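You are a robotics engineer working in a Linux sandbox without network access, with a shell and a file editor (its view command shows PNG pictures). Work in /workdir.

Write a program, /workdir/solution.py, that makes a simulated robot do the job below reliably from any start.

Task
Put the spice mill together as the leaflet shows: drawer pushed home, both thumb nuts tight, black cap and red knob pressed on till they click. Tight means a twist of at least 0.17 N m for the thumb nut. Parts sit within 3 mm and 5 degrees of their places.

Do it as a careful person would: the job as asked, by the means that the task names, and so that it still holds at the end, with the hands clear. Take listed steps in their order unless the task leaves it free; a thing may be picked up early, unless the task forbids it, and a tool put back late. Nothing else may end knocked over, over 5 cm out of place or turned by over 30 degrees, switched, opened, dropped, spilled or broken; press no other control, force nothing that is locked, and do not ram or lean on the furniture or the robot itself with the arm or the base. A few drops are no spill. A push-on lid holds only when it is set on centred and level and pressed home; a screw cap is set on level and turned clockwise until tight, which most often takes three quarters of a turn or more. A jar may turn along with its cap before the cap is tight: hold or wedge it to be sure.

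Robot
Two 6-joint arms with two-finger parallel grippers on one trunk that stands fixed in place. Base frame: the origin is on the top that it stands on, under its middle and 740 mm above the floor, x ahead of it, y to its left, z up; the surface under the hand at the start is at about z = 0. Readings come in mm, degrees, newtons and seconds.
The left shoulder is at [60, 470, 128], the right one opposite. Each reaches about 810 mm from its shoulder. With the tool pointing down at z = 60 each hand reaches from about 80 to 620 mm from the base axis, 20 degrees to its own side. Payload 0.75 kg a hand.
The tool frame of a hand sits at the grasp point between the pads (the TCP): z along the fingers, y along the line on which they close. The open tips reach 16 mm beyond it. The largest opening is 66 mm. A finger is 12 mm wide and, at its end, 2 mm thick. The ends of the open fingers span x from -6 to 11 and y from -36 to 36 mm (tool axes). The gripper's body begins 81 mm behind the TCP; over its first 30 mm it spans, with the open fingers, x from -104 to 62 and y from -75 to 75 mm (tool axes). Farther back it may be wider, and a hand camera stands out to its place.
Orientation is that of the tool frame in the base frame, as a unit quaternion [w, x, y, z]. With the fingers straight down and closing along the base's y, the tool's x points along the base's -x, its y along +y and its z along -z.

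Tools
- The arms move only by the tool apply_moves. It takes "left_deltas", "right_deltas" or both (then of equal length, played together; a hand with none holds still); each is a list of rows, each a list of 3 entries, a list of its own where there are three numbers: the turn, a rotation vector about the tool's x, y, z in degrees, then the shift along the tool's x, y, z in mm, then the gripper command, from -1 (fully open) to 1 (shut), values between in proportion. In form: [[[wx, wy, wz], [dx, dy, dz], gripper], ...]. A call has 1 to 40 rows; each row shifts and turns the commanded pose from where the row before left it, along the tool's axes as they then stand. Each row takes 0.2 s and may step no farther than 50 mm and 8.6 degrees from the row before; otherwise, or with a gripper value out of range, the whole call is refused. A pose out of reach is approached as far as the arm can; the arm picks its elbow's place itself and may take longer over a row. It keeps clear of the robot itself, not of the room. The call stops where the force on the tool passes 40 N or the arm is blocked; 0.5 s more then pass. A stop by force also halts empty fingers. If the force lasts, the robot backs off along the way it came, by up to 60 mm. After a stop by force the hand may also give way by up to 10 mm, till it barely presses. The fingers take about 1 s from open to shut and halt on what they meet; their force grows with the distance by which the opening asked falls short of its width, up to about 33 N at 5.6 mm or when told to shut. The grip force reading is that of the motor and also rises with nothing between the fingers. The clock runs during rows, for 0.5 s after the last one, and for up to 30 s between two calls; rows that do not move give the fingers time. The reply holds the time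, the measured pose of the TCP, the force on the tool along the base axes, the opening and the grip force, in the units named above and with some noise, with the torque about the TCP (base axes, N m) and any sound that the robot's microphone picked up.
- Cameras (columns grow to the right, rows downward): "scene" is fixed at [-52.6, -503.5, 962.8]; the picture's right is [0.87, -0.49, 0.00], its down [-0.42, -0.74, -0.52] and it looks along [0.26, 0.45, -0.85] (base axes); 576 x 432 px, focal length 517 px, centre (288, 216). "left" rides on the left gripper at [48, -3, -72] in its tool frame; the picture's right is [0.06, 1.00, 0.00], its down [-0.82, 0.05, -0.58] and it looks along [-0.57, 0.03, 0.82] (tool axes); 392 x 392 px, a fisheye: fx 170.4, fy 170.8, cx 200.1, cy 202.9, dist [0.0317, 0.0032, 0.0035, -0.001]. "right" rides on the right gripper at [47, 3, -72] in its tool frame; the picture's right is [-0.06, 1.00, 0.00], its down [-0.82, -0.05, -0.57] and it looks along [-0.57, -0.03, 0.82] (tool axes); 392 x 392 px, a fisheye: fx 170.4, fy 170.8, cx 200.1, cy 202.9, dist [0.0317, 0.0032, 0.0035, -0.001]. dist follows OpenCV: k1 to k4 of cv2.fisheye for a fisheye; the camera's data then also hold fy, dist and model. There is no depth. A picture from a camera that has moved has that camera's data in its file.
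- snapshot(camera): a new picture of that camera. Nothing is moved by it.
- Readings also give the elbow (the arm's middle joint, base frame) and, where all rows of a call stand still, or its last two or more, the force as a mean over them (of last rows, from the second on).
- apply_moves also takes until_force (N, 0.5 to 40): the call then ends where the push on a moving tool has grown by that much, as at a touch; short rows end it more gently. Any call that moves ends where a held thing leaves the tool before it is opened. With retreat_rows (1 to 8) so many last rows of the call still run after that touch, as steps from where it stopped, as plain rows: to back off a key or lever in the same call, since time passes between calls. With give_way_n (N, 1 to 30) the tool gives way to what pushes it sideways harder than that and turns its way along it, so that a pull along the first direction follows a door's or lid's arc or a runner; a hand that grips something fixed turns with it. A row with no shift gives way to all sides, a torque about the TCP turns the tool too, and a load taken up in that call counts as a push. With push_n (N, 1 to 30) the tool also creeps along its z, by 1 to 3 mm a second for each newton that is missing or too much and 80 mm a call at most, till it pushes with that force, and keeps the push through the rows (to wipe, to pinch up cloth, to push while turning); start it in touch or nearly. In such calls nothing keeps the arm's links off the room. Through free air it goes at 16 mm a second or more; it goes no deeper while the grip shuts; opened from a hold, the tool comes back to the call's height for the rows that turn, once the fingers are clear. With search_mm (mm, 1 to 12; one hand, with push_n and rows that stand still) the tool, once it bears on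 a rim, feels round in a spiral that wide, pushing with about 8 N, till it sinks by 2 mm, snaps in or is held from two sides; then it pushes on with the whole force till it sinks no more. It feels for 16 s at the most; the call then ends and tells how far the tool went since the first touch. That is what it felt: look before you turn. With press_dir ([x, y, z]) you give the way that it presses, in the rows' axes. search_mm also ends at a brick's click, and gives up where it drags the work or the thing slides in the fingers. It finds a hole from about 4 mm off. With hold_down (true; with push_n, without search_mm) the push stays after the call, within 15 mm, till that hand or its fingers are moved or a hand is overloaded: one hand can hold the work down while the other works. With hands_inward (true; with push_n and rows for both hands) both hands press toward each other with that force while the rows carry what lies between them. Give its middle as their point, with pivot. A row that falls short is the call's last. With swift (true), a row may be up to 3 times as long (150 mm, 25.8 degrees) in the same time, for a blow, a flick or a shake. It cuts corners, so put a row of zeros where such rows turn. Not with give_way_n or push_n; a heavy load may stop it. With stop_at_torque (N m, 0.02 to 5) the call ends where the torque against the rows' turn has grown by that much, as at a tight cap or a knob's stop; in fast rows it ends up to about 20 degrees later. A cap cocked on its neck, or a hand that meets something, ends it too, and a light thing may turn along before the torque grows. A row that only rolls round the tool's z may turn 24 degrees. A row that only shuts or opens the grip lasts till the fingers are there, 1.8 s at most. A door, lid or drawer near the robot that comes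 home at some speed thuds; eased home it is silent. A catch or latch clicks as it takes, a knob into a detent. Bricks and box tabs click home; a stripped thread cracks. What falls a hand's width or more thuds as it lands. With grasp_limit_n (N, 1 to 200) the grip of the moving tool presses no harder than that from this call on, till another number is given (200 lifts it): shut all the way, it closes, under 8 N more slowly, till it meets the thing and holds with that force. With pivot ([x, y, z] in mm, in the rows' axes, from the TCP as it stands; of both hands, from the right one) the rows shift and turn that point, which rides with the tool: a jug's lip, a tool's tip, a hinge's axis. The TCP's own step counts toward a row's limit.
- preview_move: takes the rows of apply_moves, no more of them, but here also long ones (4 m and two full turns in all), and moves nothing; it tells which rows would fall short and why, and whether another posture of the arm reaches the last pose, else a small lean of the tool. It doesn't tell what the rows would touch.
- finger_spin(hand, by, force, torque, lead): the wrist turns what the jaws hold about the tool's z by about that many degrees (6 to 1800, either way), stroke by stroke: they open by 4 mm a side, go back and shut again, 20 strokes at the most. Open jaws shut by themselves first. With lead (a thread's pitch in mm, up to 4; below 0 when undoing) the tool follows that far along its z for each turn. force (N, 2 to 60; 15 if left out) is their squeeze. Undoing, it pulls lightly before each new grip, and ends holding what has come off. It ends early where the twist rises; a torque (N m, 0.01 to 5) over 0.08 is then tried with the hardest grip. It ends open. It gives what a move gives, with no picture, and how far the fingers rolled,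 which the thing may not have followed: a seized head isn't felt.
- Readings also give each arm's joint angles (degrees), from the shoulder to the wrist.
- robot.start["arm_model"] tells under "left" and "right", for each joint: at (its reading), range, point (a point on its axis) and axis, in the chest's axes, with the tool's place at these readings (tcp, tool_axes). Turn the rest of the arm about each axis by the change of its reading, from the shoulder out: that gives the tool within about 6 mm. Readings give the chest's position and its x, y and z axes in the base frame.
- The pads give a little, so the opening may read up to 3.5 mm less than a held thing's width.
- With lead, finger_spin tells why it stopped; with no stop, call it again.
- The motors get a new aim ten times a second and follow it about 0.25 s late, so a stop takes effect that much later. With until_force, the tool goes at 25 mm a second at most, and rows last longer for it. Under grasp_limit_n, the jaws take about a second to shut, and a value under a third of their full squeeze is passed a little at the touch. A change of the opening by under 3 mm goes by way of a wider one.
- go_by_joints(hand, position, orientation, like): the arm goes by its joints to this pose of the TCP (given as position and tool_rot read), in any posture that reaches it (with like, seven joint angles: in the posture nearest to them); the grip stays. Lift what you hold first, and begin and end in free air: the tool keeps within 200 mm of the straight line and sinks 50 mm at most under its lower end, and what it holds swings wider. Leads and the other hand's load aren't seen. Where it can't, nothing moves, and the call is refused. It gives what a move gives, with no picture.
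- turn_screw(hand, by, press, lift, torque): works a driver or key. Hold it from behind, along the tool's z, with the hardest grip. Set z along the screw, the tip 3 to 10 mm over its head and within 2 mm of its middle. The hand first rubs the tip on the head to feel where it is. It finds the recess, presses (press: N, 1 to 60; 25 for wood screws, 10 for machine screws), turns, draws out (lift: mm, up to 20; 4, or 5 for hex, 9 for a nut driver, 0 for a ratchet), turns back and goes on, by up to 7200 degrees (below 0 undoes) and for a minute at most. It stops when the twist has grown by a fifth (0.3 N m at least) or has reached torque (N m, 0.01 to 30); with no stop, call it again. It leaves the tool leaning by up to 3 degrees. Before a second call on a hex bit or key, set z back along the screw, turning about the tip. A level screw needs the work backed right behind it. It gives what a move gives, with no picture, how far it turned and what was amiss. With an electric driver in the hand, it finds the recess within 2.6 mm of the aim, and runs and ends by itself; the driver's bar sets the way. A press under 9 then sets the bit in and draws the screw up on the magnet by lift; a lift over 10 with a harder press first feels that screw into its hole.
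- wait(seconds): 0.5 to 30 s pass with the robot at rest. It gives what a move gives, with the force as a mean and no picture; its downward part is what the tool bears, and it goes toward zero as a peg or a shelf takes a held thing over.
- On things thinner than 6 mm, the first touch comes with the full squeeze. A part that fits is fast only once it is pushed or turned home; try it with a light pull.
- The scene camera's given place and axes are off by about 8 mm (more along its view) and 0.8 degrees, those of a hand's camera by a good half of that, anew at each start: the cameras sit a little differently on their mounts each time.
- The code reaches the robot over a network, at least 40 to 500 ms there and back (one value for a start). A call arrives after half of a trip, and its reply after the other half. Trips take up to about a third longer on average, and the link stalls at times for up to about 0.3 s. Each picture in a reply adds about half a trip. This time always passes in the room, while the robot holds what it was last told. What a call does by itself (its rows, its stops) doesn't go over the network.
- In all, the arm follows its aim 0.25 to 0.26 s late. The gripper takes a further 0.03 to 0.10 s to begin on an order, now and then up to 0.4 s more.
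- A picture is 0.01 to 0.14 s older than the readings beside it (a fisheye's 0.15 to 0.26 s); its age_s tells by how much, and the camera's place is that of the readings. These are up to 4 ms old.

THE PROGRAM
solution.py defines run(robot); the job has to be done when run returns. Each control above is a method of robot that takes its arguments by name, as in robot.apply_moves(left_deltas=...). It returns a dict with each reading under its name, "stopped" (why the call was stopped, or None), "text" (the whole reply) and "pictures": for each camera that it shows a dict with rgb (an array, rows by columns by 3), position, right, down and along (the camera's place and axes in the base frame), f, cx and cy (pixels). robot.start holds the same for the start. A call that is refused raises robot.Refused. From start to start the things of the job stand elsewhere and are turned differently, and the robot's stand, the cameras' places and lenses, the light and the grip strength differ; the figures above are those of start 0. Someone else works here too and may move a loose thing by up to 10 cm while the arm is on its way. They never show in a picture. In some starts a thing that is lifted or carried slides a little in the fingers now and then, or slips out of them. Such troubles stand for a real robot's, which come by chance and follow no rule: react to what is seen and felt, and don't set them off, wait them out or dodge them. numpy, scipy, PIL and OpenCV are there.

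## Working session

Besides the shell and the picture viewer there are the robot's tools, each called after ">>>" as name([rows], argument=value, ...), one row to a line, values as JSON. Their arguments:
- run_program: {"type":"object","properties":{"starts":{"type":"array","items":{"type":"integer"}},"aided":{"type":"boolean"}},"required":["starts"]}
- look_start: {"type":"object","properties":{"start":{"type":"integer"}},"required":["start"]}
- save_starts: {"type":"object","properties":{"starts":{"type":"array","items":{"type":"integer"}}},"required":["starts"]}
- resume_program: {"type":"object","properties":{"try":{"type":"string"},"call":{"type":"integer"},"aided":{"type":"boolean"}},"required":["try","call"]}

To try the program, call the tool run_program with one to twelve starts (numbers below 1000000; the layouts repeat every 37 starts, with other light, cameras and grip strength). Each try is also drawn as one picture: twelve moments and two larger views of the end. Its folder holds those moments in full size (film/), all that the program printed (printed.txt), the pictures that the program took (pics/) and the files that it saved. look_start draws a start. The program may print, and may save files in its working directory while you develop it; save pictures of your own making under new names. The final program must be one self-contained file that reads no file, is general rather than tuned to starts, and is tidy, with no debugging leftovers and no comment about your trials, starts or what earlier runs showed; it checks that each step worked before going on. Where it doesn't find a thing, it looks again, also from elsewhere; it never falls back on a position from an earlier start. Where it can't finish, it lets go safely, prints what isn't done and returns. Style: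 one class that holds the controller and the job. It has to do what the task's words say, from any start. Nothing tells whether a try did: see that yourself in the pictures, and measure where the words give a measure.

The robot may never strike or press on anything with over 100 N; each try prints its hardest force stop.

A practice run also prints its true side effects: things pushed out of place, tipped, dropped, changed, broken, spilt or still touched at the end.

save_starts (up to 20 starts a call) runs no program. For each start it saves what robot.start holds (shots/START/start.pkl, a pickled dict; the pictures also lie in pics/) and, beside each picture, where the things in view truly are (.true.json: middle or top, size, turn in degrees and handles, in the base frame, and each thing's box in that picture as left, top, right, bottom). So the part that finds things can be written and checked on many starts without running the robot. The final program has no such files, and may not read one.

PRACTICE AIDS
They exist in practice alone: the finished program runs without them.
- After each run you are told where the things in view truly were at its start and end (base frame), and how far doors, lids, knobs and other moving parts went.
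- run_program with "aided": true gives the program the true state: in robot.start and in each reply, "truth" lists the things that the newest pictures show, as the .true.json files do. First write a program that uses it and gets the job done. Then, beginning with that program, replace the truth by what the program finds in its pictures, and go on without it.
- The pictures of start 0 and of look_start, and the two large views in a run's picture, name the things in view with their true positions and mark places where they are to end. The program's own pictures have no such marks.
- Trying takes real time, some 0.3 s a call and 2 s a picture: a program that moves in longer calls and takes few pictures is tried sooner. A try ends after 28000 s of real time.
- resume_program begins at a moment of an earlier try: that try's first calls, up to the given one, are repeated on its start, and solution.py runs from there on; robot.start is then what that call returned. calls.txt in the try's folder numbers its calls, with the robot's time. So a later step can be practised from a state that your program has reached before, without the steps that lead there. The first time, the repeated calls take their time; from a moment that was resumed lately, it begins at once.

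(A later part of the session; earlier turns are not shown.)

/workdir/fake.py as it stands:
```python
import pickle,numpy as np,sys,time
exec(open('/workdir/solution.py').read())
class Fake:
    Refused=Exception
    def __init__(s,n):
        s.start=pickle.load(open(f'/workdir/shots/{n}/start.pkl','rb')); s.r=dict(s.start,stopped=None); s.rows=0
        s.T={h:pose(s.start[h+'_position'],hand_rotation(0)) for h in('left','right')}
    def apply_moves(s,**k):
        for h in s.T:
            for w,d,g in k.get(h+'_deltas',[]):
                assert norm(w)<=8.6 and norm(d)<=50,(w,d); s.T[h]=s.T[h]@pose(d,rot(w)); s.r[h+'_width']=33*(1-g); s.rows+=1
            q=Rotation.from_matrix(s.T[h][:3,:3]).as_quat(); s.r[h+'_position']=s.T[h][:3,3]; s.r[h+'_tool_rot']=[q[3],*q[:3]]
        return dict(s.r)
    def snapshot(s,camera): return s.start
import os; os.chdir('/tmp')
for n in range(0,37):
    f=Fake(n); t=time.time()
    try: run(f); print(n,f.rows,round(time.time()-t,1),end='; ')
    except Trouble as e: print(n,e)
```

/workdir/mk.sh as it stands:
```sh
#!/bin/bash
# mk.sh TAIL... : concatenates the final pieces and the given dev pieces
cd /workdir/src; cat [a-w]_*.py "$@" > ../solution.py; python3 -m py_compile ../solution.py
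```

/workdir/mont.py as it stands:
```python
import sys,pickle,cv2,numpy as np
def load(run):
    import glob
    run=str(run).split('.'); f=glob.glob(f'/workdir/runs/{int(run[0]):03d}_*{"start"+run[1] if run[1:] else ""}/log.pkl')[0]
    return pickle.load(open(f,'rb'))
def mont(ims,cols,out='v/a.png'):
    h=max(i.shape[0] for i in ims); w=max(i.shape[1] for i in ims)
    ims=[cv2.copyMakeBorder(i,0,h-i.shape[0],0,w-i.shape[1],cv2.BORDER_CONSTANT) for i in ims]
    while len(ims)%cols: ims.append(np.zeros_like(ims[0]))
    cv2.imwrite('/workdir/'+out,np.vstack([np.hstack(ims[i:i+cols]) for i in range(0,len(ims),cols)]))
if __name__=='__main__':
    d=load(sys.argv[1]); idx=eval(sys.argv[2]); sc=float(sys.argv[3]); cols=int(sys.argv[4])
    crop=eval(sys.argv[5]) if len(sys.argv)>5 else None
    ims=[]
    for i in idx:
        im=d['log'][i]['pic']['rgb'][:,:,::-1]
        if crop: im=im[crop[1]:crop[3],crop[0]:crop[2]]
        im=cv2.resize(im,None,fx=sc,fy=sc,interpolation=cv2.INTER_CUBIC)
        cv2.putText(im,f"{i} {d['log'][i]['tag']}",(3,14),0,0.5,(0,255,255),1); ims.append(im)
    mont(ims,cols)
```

>>> run_program(starts=[2,5,9,10,13,15,19,23,25,26,27,32], aided=true)

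```text
start 2: the program ran to its end; ended at 45 s after 43 calls; force stops 0; side effects: none; picture: runs/009_start2/film.png
truly, at the start (base frame, mm): spice mill body middle [359.0, 20.0, 74.0], turned 43.0 degrees; mill drawer middle [228.0, 265.0, 34.0], turned 69.0 degrees; ring burr middle [244.0, 437.0, 21.0], turned -156.0 degrees; burr spindle middle [421.0, 241.0, 67.0], turned -100.0 degrees; copper hopper middle [469.0, 318.0, 40.0], turned 115.0 degrees; mill bridge middle [381.0, 363.0, 29.0], turned -100.0 degrees; spacer collar middle [278.0, -388.0, 19.0], turned -121.0 degrees; mill crank middle [303.0, -125.0, 11.0], turned -178.0 degrees; thumb nut middle [445.0, -383.0, 7.0], turned 18.0 degrees; thumb nut middle [450.0, -332.0, 7.0], turned 102.0 degrees; spindle cap middle [172.0, -158.0, 8.0], turned -88.0 degrees; crank knob middle [142.0, -224.0, 11.0], turned -140.0 degrees; mill crank board middle [299.0, -292.0, 5.0], turned -103.0 degrees; spice mill leaflet middle [609.0, 7.0, 133.0], turned -89.0 degrees; mill works board middle [359.0, 323.0, 12.0], turned -100.0 degrees
truly, at the end (base frame, mm): spice mill body middle [359.0, 20.0, 74.0], turned 43.0 degrees; mill drawer middle [228.0, 265.0, 34.0], turned 69.0 degrees; ring burr middle [244.0, 437.0, 21.0], turned -156.0 degrees; burr spindle middle [421.0, 241.0, 67.0], turned -100.0 degrees; copper hopper middle [469.0, 318.0, 40.0], turned 115.0 degrees; mill bridge middle [381.0, 363.0, 29.0], turned -100.0 degrees; spacer collar middle [278.0, -388.0, 19.0], turned -121.0 degrees; mill crank middle [303.0, -125.0, 11.0], turned -178.0 degrees; thumb nut middle [445.0, -383.0, 7.0], turned 18.0 degrees; thumb nut middle [450.0, -332.0, 7.0], turned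 102.0 degrees; spindle cap middle [172.0, -158.0, 8.0], turned -88.0 degrees; crank knob middle [142.0, -224.0, 11.0], turned -140.0 degrees; shipping label middle [245.0, 620.0, 75.0], turned -90.0 degrees; label feeder middle [271.0, 620.0, 38.0], turned -90.0 degrees; mill works board middle [359.0, 323.0, 12.0], turned -100.0 degrees; mill crank board middle [299.0, -292.0, 5.0], turned -103.0 degrees

start 5: the program ran to its end; ended at 45 s after 43 calls; force stops 0; side effects: none; picture: runs/009_start5/film.png
truly, at the start (base frame, mm): spice mill body middle [200.0, 102.0, 74.0], turned 81.0 degrees; mill drawer middle [202.0, 270.0, 35.0], turned -76.0 degrees; ring burr middle [208.0, 445.0, 30.0], turned -117.0 degrees; burr spindle middle [384.0, 286.0, 67.0], turned -90.0 degrees; copper hopper middle [431.0, 494.0, 30.0], turned -15.0 degrees; mill bridge middle [325.0, 399.0, 29.0], turned -90.0 degrees; spacer collar middle [355.0, -207.0, 19.0], turned 140.0 degrees; mill crank middle [296.0, -104.0, 11.0], turned -21.0 degrees; thumb nut middle [398.0, -334.0, 7.0], turned -22.0 degrees; thumb nut middle [420.0, -279.0, 12.0], turned 101.0 degrees; spindle cap middle [178.0, -229.0, 8.0], turned 110.0 degrees; crank knob middle [186.0, -344.0, 18.0], turned 149.0 degrees; mill crank board middle [320.0, -229.0, 5.0], turned -83.0 degrees; spice mill leaflet middle [548.0, 88.0, 133.0], turned -89.0 degrees; mill works board middle [310.0, 356.0, 12.0], turned -90.0 degrees
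truly, at the end (base frame, mm): spice mill body middle [200.0, 102.0, 74.0], turned 81.0 degrees; mill drawer middle [202.0, 270.0, 35.0], turned -76.0 degrees; ring burr middle [208.0, 445.0, 30.0], turned -117.0 degrees; burr spindle middle [384.0, 286.0, 67.0], turned -90.0 degrees; copper hopper middle [431.0, 494.0, 30.0], turned -15.0 degrees; mill bridge middle [325.0, 399.0, 29.0], turned -90.0 degrees; spacer collar middle [355.0, -207.0, 19.0], turned 140.0 degrees; mill crank middle [296.0, -104.0, 11.0], turned -21.0 degrees; thumb nut middle [398.0, -334.0, 7.0], turned -22.0 degrees; thumb nut middle [420.0, -279.0, 12.0], turned 101.0 degrees; spindle cap middle [178.0, -229.0, 8.0], turned 110.0 degrees; crank knob middle [186.0, -344.0, 18.0], turned 149.0 degrees; mill works board middle [310.0, 356.0, 12.0], turned -90.0 degrees; shipping label middle [195.0, 670.0, 75.0], turned -90.0 degrees; label feeder middle [221.0, 670.0, 38.0], turned -90.0 degrees; mill crank board middle [320.0, -229.0, 5.0], turned -83.0 degrees

start 9: the program ran to its end; ended at 47 s after 43 calls; force stops 0; side effects: none; picture: runs/009_start9/film.png
truly, at the start (base frame, mm): spice mill body middle [397.0, 42.0, 74.0], turned -87.0 degrees; mill drawer middle [231.0, 181.0, 35.0], turned -174.0 degrees; ring burr middle [391.0, 472.0, 13.0], turned 1.0 degrees; burr spindle middle [401.0, 230.0, 67.0], turned -87.0 degrees; copper hopper middle [486.0, 340.0, 26.0], turned 100.0 degrees; mill bridge middle [335.0, 339.0, 29.0], turned -87.0 degrees; spacer collar middle [219.0, -366.0, 9.0], turned -164.0 degrees; mill crank middle [354.0, -100.0, 11.0], turned -90.0 degrees; thumb nut middle [192.0, -225.0, 7.0], turned 13.0 degrees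; thumb nut middle [448.0, -371.0, 7.0], turned -144.0 degrees; spindle cap middle [210.0, -145.0, 8.0], turned -103.0 degrees; crank knob middle [225.0, -306.0, 18.0], turned 72.0 degrees; spice mill leaflet middle [618.0, 117.0, 133.0], turned -90.0 degrees; mill crank board middle [340.0, -260.0, 5.0], turned -90.0 degrees; mill works board middle [322.0, 296.0, 12.0], turned -87.0 degrees
truly, at the end (base frame, mm): spice mill body middle [397.0, 42.0, 74.0], turned -87.0 degrees; mill drawer middle [231.0, 181.0, 35.0], turned -174.0 degrees; ring burr middle [391.0, 472.0, 13.0], turned 1.0 degrees; burr spindle middle [401.0, 230.0, 67.0], turned -87.0 degrees; copper hopper middle [486.0, 340.0, 26.0], turned 100.0 degrees; mill bridge middle [335.0, 339.0, 29.0], turned -87.0 degrees; spacer collar middle [219.0, -366.0, 9.0], turned -164.0 degrees; mill crank middle [354.0, -100.0, 11.0], turned -90.0 degrees; thumb nut middle [192.0, -225.0, 7.0], turned 13.0 degrees; thumb nut middle [448.0, -371.0, 7.0], turned -144.0 degrees; spindle cap middle [210.0, -145.0, 8.0], turned -103.0 degrees; crank knob middle [225.0, -306.0, 18.0], turned 72.0 degrees; mill works board middle [322.0, 296.0, 12.0], turned -87.0 degrees; mill crank board middle [340.0, -260.0, 5.0], turned -90.0 degrees

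start 10: the program ran to its end; ended at 48 s after 43 calls; force stops 0; side effects: none; picture: runs/009_start10/film.png
truly, at the start (base frame, mm): spice mill body middle [331.0, 18.0, 74.0], turned 179.0 degrees; mill drawer middle [212.0, 182.0, 29.0], turned -158.0 degrees; ring burr middle [206.0, 309.0, 21.0], turned 50.0 degrees; burr spindle middle [415.0, 239.0, 67.0], turned -90.0 degrees; copper hopper middle [337.0, 231.0, 40.0], turned 138.0 degrees; mill bridge middle [354.0, 352.0, 29.0], turned -90.0 degrees; spacer collar middle [465.0, -294.0, 9.0], turned -52.0 degrees; mill crank middle [349.0, -402.0, 11.0], turned 151.0 degrees; thumb nut middle [449.0, -139.0, 7.0], turned 164.0 degrees; thumb nut middle [326.0, -120.0, 12.0], turned -166.0 degrees; spindle cap middle [198.0, 2.0, 8.0], turned 162.0 degrees; crank knob middle [142.0, -246.0, 18.0], turned -70.0 degrees; mill crank board middle [319.0, -243.0, 5.0], turned -83.0 degrees; mill works board middle [339.0, 309.0, 12.0], turned -90.0 degrees; spice mill leaflet middle [606.0, 37.0, 133.0], turned -87.0 degrees
truly, at the end (base frame, mm): spice mill body middle [331.0, 18.0, 74.0], turned 179.0 degrees; mill drawer middle [212.0, 182.0, 29.0], turned -158.0 degrees; ring burr middle [206.0, 309.0, 21.0], turned 50.0 degrees; burr spindle middle [415.0, 239.0, 67.0], turned -90.0 degrees; copper hopper middle [337.0, 231.0, 40.0], turned 138.0 degrees; mill bridge middle [354.0, 352.0, 29.0], turned -90.0 degrees; spacer collar middle [465.0, -294.0, 9.0], turned -52.0 degrees; mill crank middle [349.0, -402.0, 11.0], turned 151.0 degrees; thumb nut middle [449.0, -139.0, 7.0], turned 164.0 degrees; thumb nut middle [326.0, -120.0, 12.0], turned -166.0 degrees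; spindle cap middle [198.0, 2.0, 8.0], turned 162.0 degrees; crank knob middle [142.0, -246.0, 18.0], turned -70.0 degrees; shipping label middle [245.0, 620.0, 75.0], turned -90.0 degrees; label feeder middle [271.0, 620.0, 38.0], turned -90.0 degrees; mill works board middle [339.0, 309.0, 12.0], turned -90.0 degrees; mill crank board middle [319.0, -243.0, 5.0], turned -83.0 degrees

start 13: the program ran to its end; ended at 44 s after 43 calls; force stops 0; side effects: none; picture: runs/009_start13/film.png
truly, at the start (base frame, mm): spice mill body middle [288.0, -14.0, 74.0], turned 144.0 degrees; mill drawer middle [254.0, 419.0, 33.0], turned -144.0 degrees; ring burr middle [211.0, 196.0, 17.0], turned -20.0 degrees; burr spindle middle [420.0, 221.0, 67.0], turned -90.0 degrees; copper hopper middle [202.0, 324.0, 27.0], turned 51.0 degrees; mill bridge middle [359.0, 333.0, 29.0], turned -90.0 degrees; spacer collar middle [483.0, -134.0, 9.0], turned -23.0 degrees; mill crank middle [407.0, -356.0, 18.0], turned -107.0 degrees; thumb nut middle [428.0, -164.0, 7.0], turned -20.0 degrees; thumb nut middle [242.0, -388.0, 7.0], turned 94.0 degrees; spindle cap middle [436.0, -232.0, 8.0], turned -91.0 degrees; crank knob middle [203.0, -211.0, 18.0], turned -12.0 degrees; mill crank board middle [335.0, -247.0, 5.0], turned -87.0 degrees; mill works board middle [345.0, 290.0, 12.0], turned -90.0 degrees; spice mill leaflet middle [610.0, 17.0, 133.0], turned -90.0 degrees
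truly, at the end (base frame, mm): spice mill body middle [288.0, -14.0, 74.0], turned 144.0 degrees; mill drawer middle [254.0, 419.0, 33.0], turned -144.0 degrees; ring burr middle [211.0, 196.0, 17.0], turned -20.0 degrees; burr spindle middle [420.0, 221.0, 67.0], turned -90.0 degrees; copper hopper middle [202.0, 324.0, 27.0], turned 51.0 degrees; mill bridge middle [359.0, 333.0, 29.0], turned -90.0 degrees; spacer collar middle [483.0, -134.0, 9.0], turned -23.0 degrees; mill crank middle [407.0, -356.0, 18.0], turned -107.0 degrees; thumb nut middle [428.0, -164.0, 7.0], turned -20.0 degrees; thumb nut middle [242.0, -388.0, 7.0], turned 94.0 degrees; spindle cap middle [436.0, -232.0, 8.0], turned -91.0 degrees; crank knob middle [203.0, -211.0, 18.0], turned -12.0 degrees; label feeder middle [271.0, 620.0, 38.0], turned -90.0 degrees; mill works board middle [345.0, 290.0, 12.0], turned -90.0 degrees; mill crank board middle [335.0, -247.0, 5.0], turned -87.0 degrees

start 15: the program ran to its end; ended at 43 s after 43 calls; force stops 0; side effects: none; picture: runs/009_start15/film.png
truly, at the start (base frame, mm): spice mill body middle [306.0, -10.0, 74.0], turned -12.0 degrees; mill drawer middle [472.0, 376.0, 32.0], turned 129.0 degrees; ring burr middle [362.0, 167.0, 30.0], turned 141.0 degrees; burr spindle middle [442.0, 192.0, 67.0], turned -84.0 degrees; copper hopper middle [214.0, 282.0, 23.0], turned -71.0 degrees; mill bridge middle [371.0, 298.0, 29.0], turned -84.0 degrees; spacer collar middle [318.0, -432.0, 9.0], turned 90.0 degrees; thumb nut middle [235.0, -439.0, 7.0], turned 50.0 degrees; thumb nut middle [204.0, -266.0, 12.0], turned 52.0 degrees; spindle cap middle [276.0, -369.0, 18.0], turned -66.0 degrees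; crank knob middle [429.0, -232.0, 18.0], turned -169.0 degrees; shipping label middle [245.0, 570.0, 75.0], turned -90.0 degrees; label feeder middle [271.0, 570.0, 38.0], turned -90.0 degrees; mill crank board middle [296.0, -296.0, 5.0], turned -82.0 degrees; marmalade jar middle [120.0, 625.0, 26.0], turned -90.0 degrees; mill works board middle [360.0, 253.0, 12.0], turned -84.0 degrees
truly, at the end (base frame, mm): spice mill body middle [306.0, -10.0, 74.0], turned -12.0 degrees; mill drawer middle [472.0, 376.0, 32.0], turned 129.0 degrees; ring burr middle [362.0, 167.0, 30.0], turned 141.0 degrees; burr spindle middle [442.0, 192.0, 67.0], turned -84.0 degrees; copper hopper middle [214.0, 282.0, 23.0], turned -71.0 degrees; mill bridge middle [371.0, 298.0, 29.0], turned -84.0 degrees; spacer collar middle [318.0, -432.0, 9.0], turned 90.0 degrees; mill crank middle [477.0, -428.0, 11.0], turned -25.0 degrees; thumb nut middle [235.0, -439.0, 7.0], turned 50.0 degrees; thumb nut middle [204.0, -266.0, 12.0], turned 52.0 degrees; spindle cap middle [276.0, -369.0, 18.0], turned -66.0 degrees; crank knob middle [429.0, -232.0, 18.0], turned -169.0 degrees; shipping label middle [245.0, 570.0, 75.0], turned -90.0 degrees; label feeder middle [271.0, 570.0, 38.0], turned -90.0 degrees; mill crank board middle [296.0, -296.0, 5.0], turned -82.0 degrees; marmalade jar middle [120.0, 625.0, 26.0], turned -90.0 degrees

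start 19: the program ran to its end; ended at 53 s after 43 calls; force stops 0; side effects: none; picture: runs/009_start19/film.png
truly, at the start (base frame, mm): spice mill body middle [295.0, 62.0, 74.0], turned -91.0 degrees; mill drawer middle [262.0, 224.0, 30.0], turned -138.0 degrees; ring burr middle [131.0, 245.0, 13.0], turned 104.0 degrees; burr spindle middle [379.0, 283.0, 67.0], turned -97.0 degrees; copper hopper middle [361.0, 503.0, 30.0], turned -6.0 degrees; mill bridge middle [333.0, 402.0, 29.0], turned -97.0 degrees; spacer collar middle [239.0, -193.0, 19.0], turned -160.0 degrees; mill crank middle [164.0, -209.0, 11.0], turned -143.0 degrees; thumb nut middle [128.0, 131.0, 7.0], turned -34.0 degrees; thumb nut middle [343.0, -358.0, 7.0], turned -97.0 degrees; spindle cap middle [234.0, -77.0, 8.0], turned -58.0 degrees; crank knob middle [432.0, 41.0, 18.0], turned 24.0 degrees; mill crank board middle [299.0, -227.0, 5.0], turned -85.0 degrees; spice mill leaflet middle [565.0, 77.0, 133.0], turned -89.0 degrees; mill works board middle [312.0, 361.0, 12.0], turned -97.0 degrees
truly, at the end (base frame, mm): spice mill body middle [295.0, 62.0, 74.0], turned -91.0 degrees; mill drawer middle [262.0, 224.0, 30.0], turned -138.0 degrees; ring burr middle [131.0, 245.0, 13.0], turned 104.0 degrees; burr spindle middle [379.0, 283.0, 67.0], turned -97.0 degrees; copper hopper middle [361.0, 503.0, 30.0], turned -6.0 degrees; mill bridge middle [333.0, 402.0, 29.0], turned -97.0 degrees; spacer collar middle [239.0, -193.0, 19.0], turned -160.0 degrees; mill crank middle [164.0, -209.0, 11.0], turned -143.0 degrees; thumb nut middle [128.0, 131.0, 7.0], turned -34.0 degrees; thumb nut middle [343.0, -358.0, 7.0], turned -97.0 degrees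; spindle cap middle [234.0, -77.0, 8.0], turned -58.0 degrees; crank knob middle [432.0, 41.0, 18.0], turned 24.0 degrees; shipping label middle [195.0, 670.0, 75.0], turned -90.0 degrees; mill works board middle [312.0, 361.0, 12.0], turned -97.0 degrees; label feeder middle [221.0, 670.0, 38.0], turned -90.0 degrees; mill crank board middle [299.0, -227.0, 5.0], turned -85.0 degrees

start 23: the program ran to its end; ended at 50 s after 43 calls; force stops 0; side effects: none; picture: runs/009_start23/film.png
truly, at the start (base frame, mm): spice mill body middle [364.0, 22.0, 74.0], turned -108.0 degrees; mill drawer middle [203.0, 227.0, 30.0], turned 130.0 degrees; ring burr middle [321.0, 206.0, 30.0], turned -100.0 degrees; burr spindle middle [415.0, 200.0, 67.0], turned -90.0 degrees; copper hopper middle [262.0, 427.0, 23.0], turned -57.0 degrees; mill bridge middle [355.0, 313.0, 29.0], turned -90.0 degrees; spacer collar middle [463.0, -405.0, 8.0], turned -86.0 degrees; mill crank middle [223.0, -84.0, 11.0], turned 90.0 degrees; thumb nut middle [375.0, -134.0, 7.0], turned 104.0 degrees; thumb nut middle [220.0, -276.0, 7.0], turned 83.0 degrees; spindle cap middle [323.0, -422.0, 18.0], turned 179.0 degrees; crank knob middle [204.0, -393.0, 18.0], turned -47.0 degrees; mill crank board middle [356.0, -354.0, 5.0], turned -87.0 degrees; mill works board middle [340.0, 270.0, 12.0], turned -90.0 degrees; spice mill leaflet middle [591.0, -4.0, 133.0], turned -88.0 degrees
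truly, at the end (base frame, mm): spice mill body middle [364.0, 22.0, 74.0], turned -108.0 degrees; mill drawer middle [203.0, 227.0, 30.0], turned 130.0 degrees; ring burr middle [321.0, 206.0, 30.0], turned -100.0 degrees; burr spindle middle [415.0, 200.0, 67.0], turned -90.0 degrees; mill bridge middle [355.0, 313.0, 29.0], turned -90.0 degrees; spacer collar middle [463.0, -405.0, 8.0], turned -86.0 degrees; mill crank middle [223.0, -84.0, 11.0], turned 90.0 degrees; thumb nut middle [375.0, -134.0, 7.0], turned 104.0 degrees; thumb nut middle [220.0, -276.0, 7.0], turned 83.0 degrees; spindle cap middle [323.0, -422.0, 18.0], turned 179.0 degrees; crank knob middle [204.0, -393.0, 18.0], turned -47.0 degrees; shipping label middle [245.0, 570.0, 75.0], turned -90.0 degrees; label feeder middle [271.0, 570.0, 38.0], turned -90.0 degrees; mill crank board middle [356.0, -354.0, 5.0], turned -87.0 degrees; mill works board middle [340.0, 270.0, 12.0], turned -90.0 degrees

start 25: the program ran to its end; ended at 54 s after 43 calls; force stops 0; side effects: none; picture: runs/009_start25/film.png
truly, at the start (base frame, mm): spice mill body middle [207.0, -14.0, 74.0], turned -102.0 degrees; mill drawer middle [316.0, 162.0, 29.0], turned 98.0 degrees; ring burr middle [449.0, 414.0, 17.0], turned -34.0 degrees; burr spindle middle [413.0, 242.0, 67.0], turned -82.0 degrees; copper hopper middle [396.0, 319.0, 40.0], turned 100.0 degrees; mill bridge middle [338.0, 346.0, 29.0], turned -82.0 degrees; spacer collar middle [389.0, -219.0, 19.0], turned -14.0 degrees; mill crank middle [406.0, -100.0, 11.0], turned -93.0 degrees; thumb nut middle [252.0, -166.0, 11.0], turned 143.0 degrees; thumb nut middle [448.0, -92.0, 7.0], turned -21.0 degrees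; spindle cap middle [324.0, -409.0, 8.0], turned 168.0 degrees; crank knob middle [181.0, -248.0, 18.0], turned 66.0 degrees; mill crank board middle [340.0, -260.0, 5.0], turned -90.0 degrees; mill works board middle [329.0, 301.0, 12.0], turned -82.0 degrees; spice mill leaflet middle [602.0, -17.0, 133.0], turned -85.0 degrees
truly, at the end (base frame, mm): spice mill body middle [207.0, -14.0, 74.0], turned -102.0 degrees; mill drawer middle [316.0, 162.0, 29.0], turned 98.0 degrees; ring burr middle [449.0, 414.0, 17.0], turned -34.0 degrees; burr spindle middle [413.0, 242.0, 67.0], turned -82.0 degrees; copper hopper middle [396.0, 319.0, 40.0], turned 100.0 degrees; mill bridge middle [338.0, 346.0, 29.0], turned -82.0 degrees; spacer collar middle [389.0, -219.0, 19.0], turned -14.0 degrees; mill crank middle [406.0, -100.0, 11.0], turned -93.0 degrees; thumb nut middle [252.0, -166.0, 11.0], turned 143.0 degrees; thumb nut middle [448.0, -92.0, 7.0], turned -21.0 degrees; spindle cap middle [324.0, -409.0, 8.0], turned 168.0 degrees; crank knob middle [181.0, -248.0, 18.0], turned 66.0 degrees; shipping label middle [245.0, 620.0, 75.0], turned -90.0 degrees; label feeder middle [271.0, 620.0, 38.0], turned -90.0 degrees; mill works board middle [329.0, 301.0, 12.0], turned -82.0 degrees; mill crank board middle [340.0, -260.0, 5.0], turned -90.0 degrees

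start 26: the program ran to its end; ended at 54 s after 43 calls; force stops 0; side effects: none; picture: runs/009_start26/film.png
truly, at the start (base frame, mm): spice mill body middle [386.0, 89.0, 74.0], turned 95.0 degrees; mill drawer middle [297.0, 250.0, 35.0], turned -90.0 degrees; ring burr middle [186.0, 247.0, 13.0], turned 47.0 degrees; burr spindle middle [415.0, 250.0, 67.0], turned -90.0 degrees; copper hopper middle [294.0, 355.0, 40.0], turned -14.0 degrees; mill bridge middle [355.0, 363.0, 29.0], turned -90.0 degrees; spacer collar middle [238.0, -137.0, 9.0], turned 80.0 degrees; mill crank middle [311.0, -172.0, 17.0], turned -9.0 degrees; thumb nut middle [243.0, -286.0, 7.0], turned 51.0 degrees; thumb nut middle [337.0, -378.0, 17.0], turned -49.0 degrees; spindle cap middle [172.0, -5.0, 8.0], turned 150.0 degrees; crank knob middle [350.0, -95.0, 18.0], turned 133.0 degrees; mill crank board middle [342.0, -280.0, 5.0], turned -90.0 degrees; spice mill leaflet middle [605.0, 17.0, 133.0], turned -86.0 degrees; mill works board middle [340.0, 320.0, 12.0], turned -90.0 degrees
truly, at the end (base frame, mm): spice mill body middle [386.0, 89.0, 74.0], turned 95.0 degrees; mill drawer middle [297.0, 250.0, 35.0], turned -90.0 degrees; ring burr middle [186.0, 247.0, 13.0], turned 47.0 degrees; burr spindle middle [415.0, 250.0, 67.0], turned -90.0 degrees; copper hopper middle [294.0, 355.0, 40.0], turned -14.0 degrees; mill bridge middle [355.0, 363.0, 29.0], turned -90.0 degrees; spacer collar middle [238.0, -137.0, 9.0], turned 80.0 degrees; mill crank middle [311.0, -172.0, 17.0], turned -9.0 degrees; thumb nut middle [243.0, -286.0, 7.0], turned 51.0 degrees; thumb nut middle [337.0, -378.0, 17.0], turned -49.0 degrees; spindle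 cap middle [172.0, -5.0, 8.0], turned 150.0 degrees; crank knob middle [350.0, -95.0, 18.0], turned 133.0 degrees; shipping label middle [245.0, 620.0, 75.0], turned -90.0 degrees; label feeder middle [271.0, 620.0, 38.0], turned -90.0 degrees; mill works board middle [340.0, 320.0, 12.0], turned -90.0 degrees; mill crank board middle [342.0, -280.0, 5.0], turned -90.0 degrees

start 27: the program ran to its end; ended at 54 s after 43 calls; force stops 0; side effects: none; picture: runs/009_start27/film.png
truly, at the start (base frame, mm): spice mill body middle [230.0, 57.0, 74.0], turned -55.0 degrees; mill drawer middle [237.0, 225.0, 27.0], turned 91.0 degrees; ring burr middle [76.0, 326.0, 13.0], turned 28.0 degrees; burr spindle middle [315.0, 300.0, 67.0], turned -90.0 degrees; copper hopper middle [327.0, 522.0, 23.0], turned -60.0 degrees; mill bridge middle [255.0, 413.0, 29.0], turned -90.0 degrees; spacer collar middle [107.0, -171.0, 9.0], turned -95.0 degrees; mill crank middle [316.0, -124.0, 21.0], turned -100.0 degrees; thumb nut middle [359.0, -304.0, 7.0], turned -124.0 degrees; thumb nut middle [262.0, -350.0, 7.0], turned -110.0 degrees; spindle cap middle [246.0, -91.0, 8.0], turned -82.0 degrees; crank knob middle [115.0, -263.0, 18.0], turned -88.0 degrees; spice mill leaflet middle [488.0, 130.0, 133.0], turned -89.0 degrees; mill crank board middle [240.0, -210.0, 5.0], turned -90.0 degrees; mill works board middle [240.0, 370.0, 12.0], turned -90.0 degrees
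truly, at the end (base frame, mm): spice mill body middle [230.0, 57.0, 74.0], turned -55.0 degrees; mill drawer middle [237.0, 225.0, 27.0], turned 91.0 degrees; ring burr middle [76.0, 326.0, 13.0], turned 28.0 degrees; burr spindle middle [315.0, 300.0, 67.0], turned -90.0 degrees; copper hopper middle [327.0, 522.0, 23.0], turned -60.0 degrees; mill bridge middle [255.0, 413.0, 29.0], turned -90.0 degrees; spacer collar middle [107.0, -171.0, 9.0], turned -95.0 degrees; mill crank middle [316.0, -124.0, 21.0], turned -100.0 degrees; thumb nut middle [359.0, -304.0, 7.0], turned -124.0 degrees; thumb nut middle [262.0, -350.0, 7.0], turned -110.0 degrees; spindle cap middle [246.0, -91.0, 8.0], turned -82.0 degrees; crank knob middle [115.0, -263.0, 18.0], turned -88.0 degrees; mill works board middle [240.0, 370.0, 12.0], turned -90.0 degrees; label feeder middle [171.0, 670.0, 38.0], turned -90.0 degrees; mill crank board middle [240.0, -210.0, 5.0], turned -90.0 degrees; spice mill leaflet middle [488.0, 130.0, 133.0], turned -89.0 degrees
truly, parts that move: second window handle turns from 0 (shut) to 90 (open) degrees: 0 at the start, 0 to 0 on the way, 0 at the end

start 32: the program ran to its end; ended at 51 s after 43 calls; force stops 0; side effects: none; picture: runs/009_start32/film.png
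truly, at the start (base frame, mm): spice mill body middle [360.0, 9.0, 74.0], turned 177.0 degrees; mill drawer middle [137.0, 246.0, 27.0], turned -125.0 degrees; ring burr middle [289.0, 203.0, 13.0], turned 37.0 degrees; burr spindle middle [365.0, 300.0, 67.0], turned -90.0 degrees; copper hopper middle [200.0, 471.0, 40.0], turned -53.0 degrees; mill bridge middle [305.0, 413.0, 29.0], turned -90.0 degrees; spacer collar middle [411.0, -330.0, 9.0], turned -81.0 degrees; mill crank middle [164.0, -123.0, 11.0], turned 81.0 degrees; thumb nut middle [238.0, 60.0, 7.0], turned -113.0 degrees; thumb nut middle [310.0, -335.0, 7.0], turned 179.0 degrees; spindle cap middle [257.0, 14.0, 8.0], turned 48.0 degrees; crank knob middle [163.0, -206.0, 18.0], turned -168.0 degrees; shipping label middle [195.0, 670.0, 75.0], turned -90.0 degrees; label feeder middle [221.0, 670.0, 38.0], turned -90.0 degrees; mill crank board middle [306.0, -204.0, 5.0], turned -89.0 degrees; marmalade jar middle [70.0, 725.0, 26.0], turned -90.0 degrees
truly, at the end (base frame, mm): spice mill body middle [360.0, 9.0, 74.0], turned 177.0 degrees; mill drawer middle [137.0, 246.0, 27.0], turned -125.0 degrees; ring burr middle [289.0, 203.0, 13.0], turned 37.0 degrees; burr spindle middle [365.0, 300.0, 67.0], turned -90.0 degrees; copper hopper middle [200.0, 471.0, 40.0], turned -53.0 degrees; mill bridge middle [305.0, 413.0, 29.0], turned -90.0 degrees; spacer collar middle [411.0, -330.0, 9.0], turned -81.0 degrees; mill crank middle [164.0, -123.0, 11.0], turned 81.0 degrees; thumb nut middle [238.0, 60.0, 7.0], turned -113.0 degrees; thumb nut middle [310.0, -335.0, 7.0], turned 179.0 degrees; spindle cap middle [257.0, 14.0, 8.0], turned 48.0 degrees; crank knob middle [163.0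, -206.0, 18.0], turned -168.0 degrees; mill works board middle [290.0, 370.0, 12.0], turned -90.0 degrees; shipping label middle [195.0, 670.0, 75.0], turned -90.0 degrees; label feeder middle [221.0, 670.0, 38.0], turned -90.0 degrees; mill crank board middle [306.0, -204.0, 5.0], turned -89.0 degrees
```

```bash
cd /workdir
python3 - <<'E'
from mont import *
np.set_printoptions(precision=2,suppress=True,linewidth=200)
for s in (2,5,9,10,13,15,19,23,25,26,27,32):
    d=load(f'9.{s}'); a,b=d['notes'][-1]; print(s,round(a%10000),round(b-a),end='; ')
for h,q,g,a in d['notes'][:-1]: print(h,q-g)
E
python3 mont.py 9.26 "[1,2,3,4,5,6,7,8,10,11,12,13,14,15,16,17]" 1.2 4 "(0,0,392,300)"
```

```text
2 705 70; 5 663 89; 9 668 88; 10 705 72; 13 619 97; 15 664 88; 19 620 107; 23 619 105; 25 664 94; 26 704 77; 27 619 108; 32 710 73; left [0.16 0.03 0.15 0.06 0.18 0.16]
left [ 0.13  0.11  0.35 -0.36 -0.4   0.16]
left [-0.35 -0.14  0.4   0.18 -0.4  -0.18]
left [-0.04 -0.16 -0.01  0.1  -0.44  0.1 ]
left [ 0.23 -0.25 -0.16 -0.19  0.59  0.14]
left [-0.21 -0.29  0.5   0.01  0.23  0.28]
left [ 0.31  0.03 -0.24 -0.02  0.04 -0.02]
left [ 0.01  0.16 -0.79  0.03  0.37 -0.12]
right [ 0.05  0.58 -0.3  -0.    0.42 -0.06]
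right [-0.23 -0.09  0.21  0.17 -0.61 -0.36]
right [ 0.29 -0.11  0.11 -0.22 -0.26  0.12]
right [-0.01 -0.05 -0.26 -0.08 -0.05 -0.15]
right [-0.19 -0.1   0.13  0.19  0.13  0.15]
right [ 0.3  -0.04  0.09 -0.13  0.01  0.08]
right [-0.11 -0.04 -0.3  -0.27 -0.02  0.22]
right [ 0.24 -0.03 -0.39 -0.41  0.26  0.81]
```

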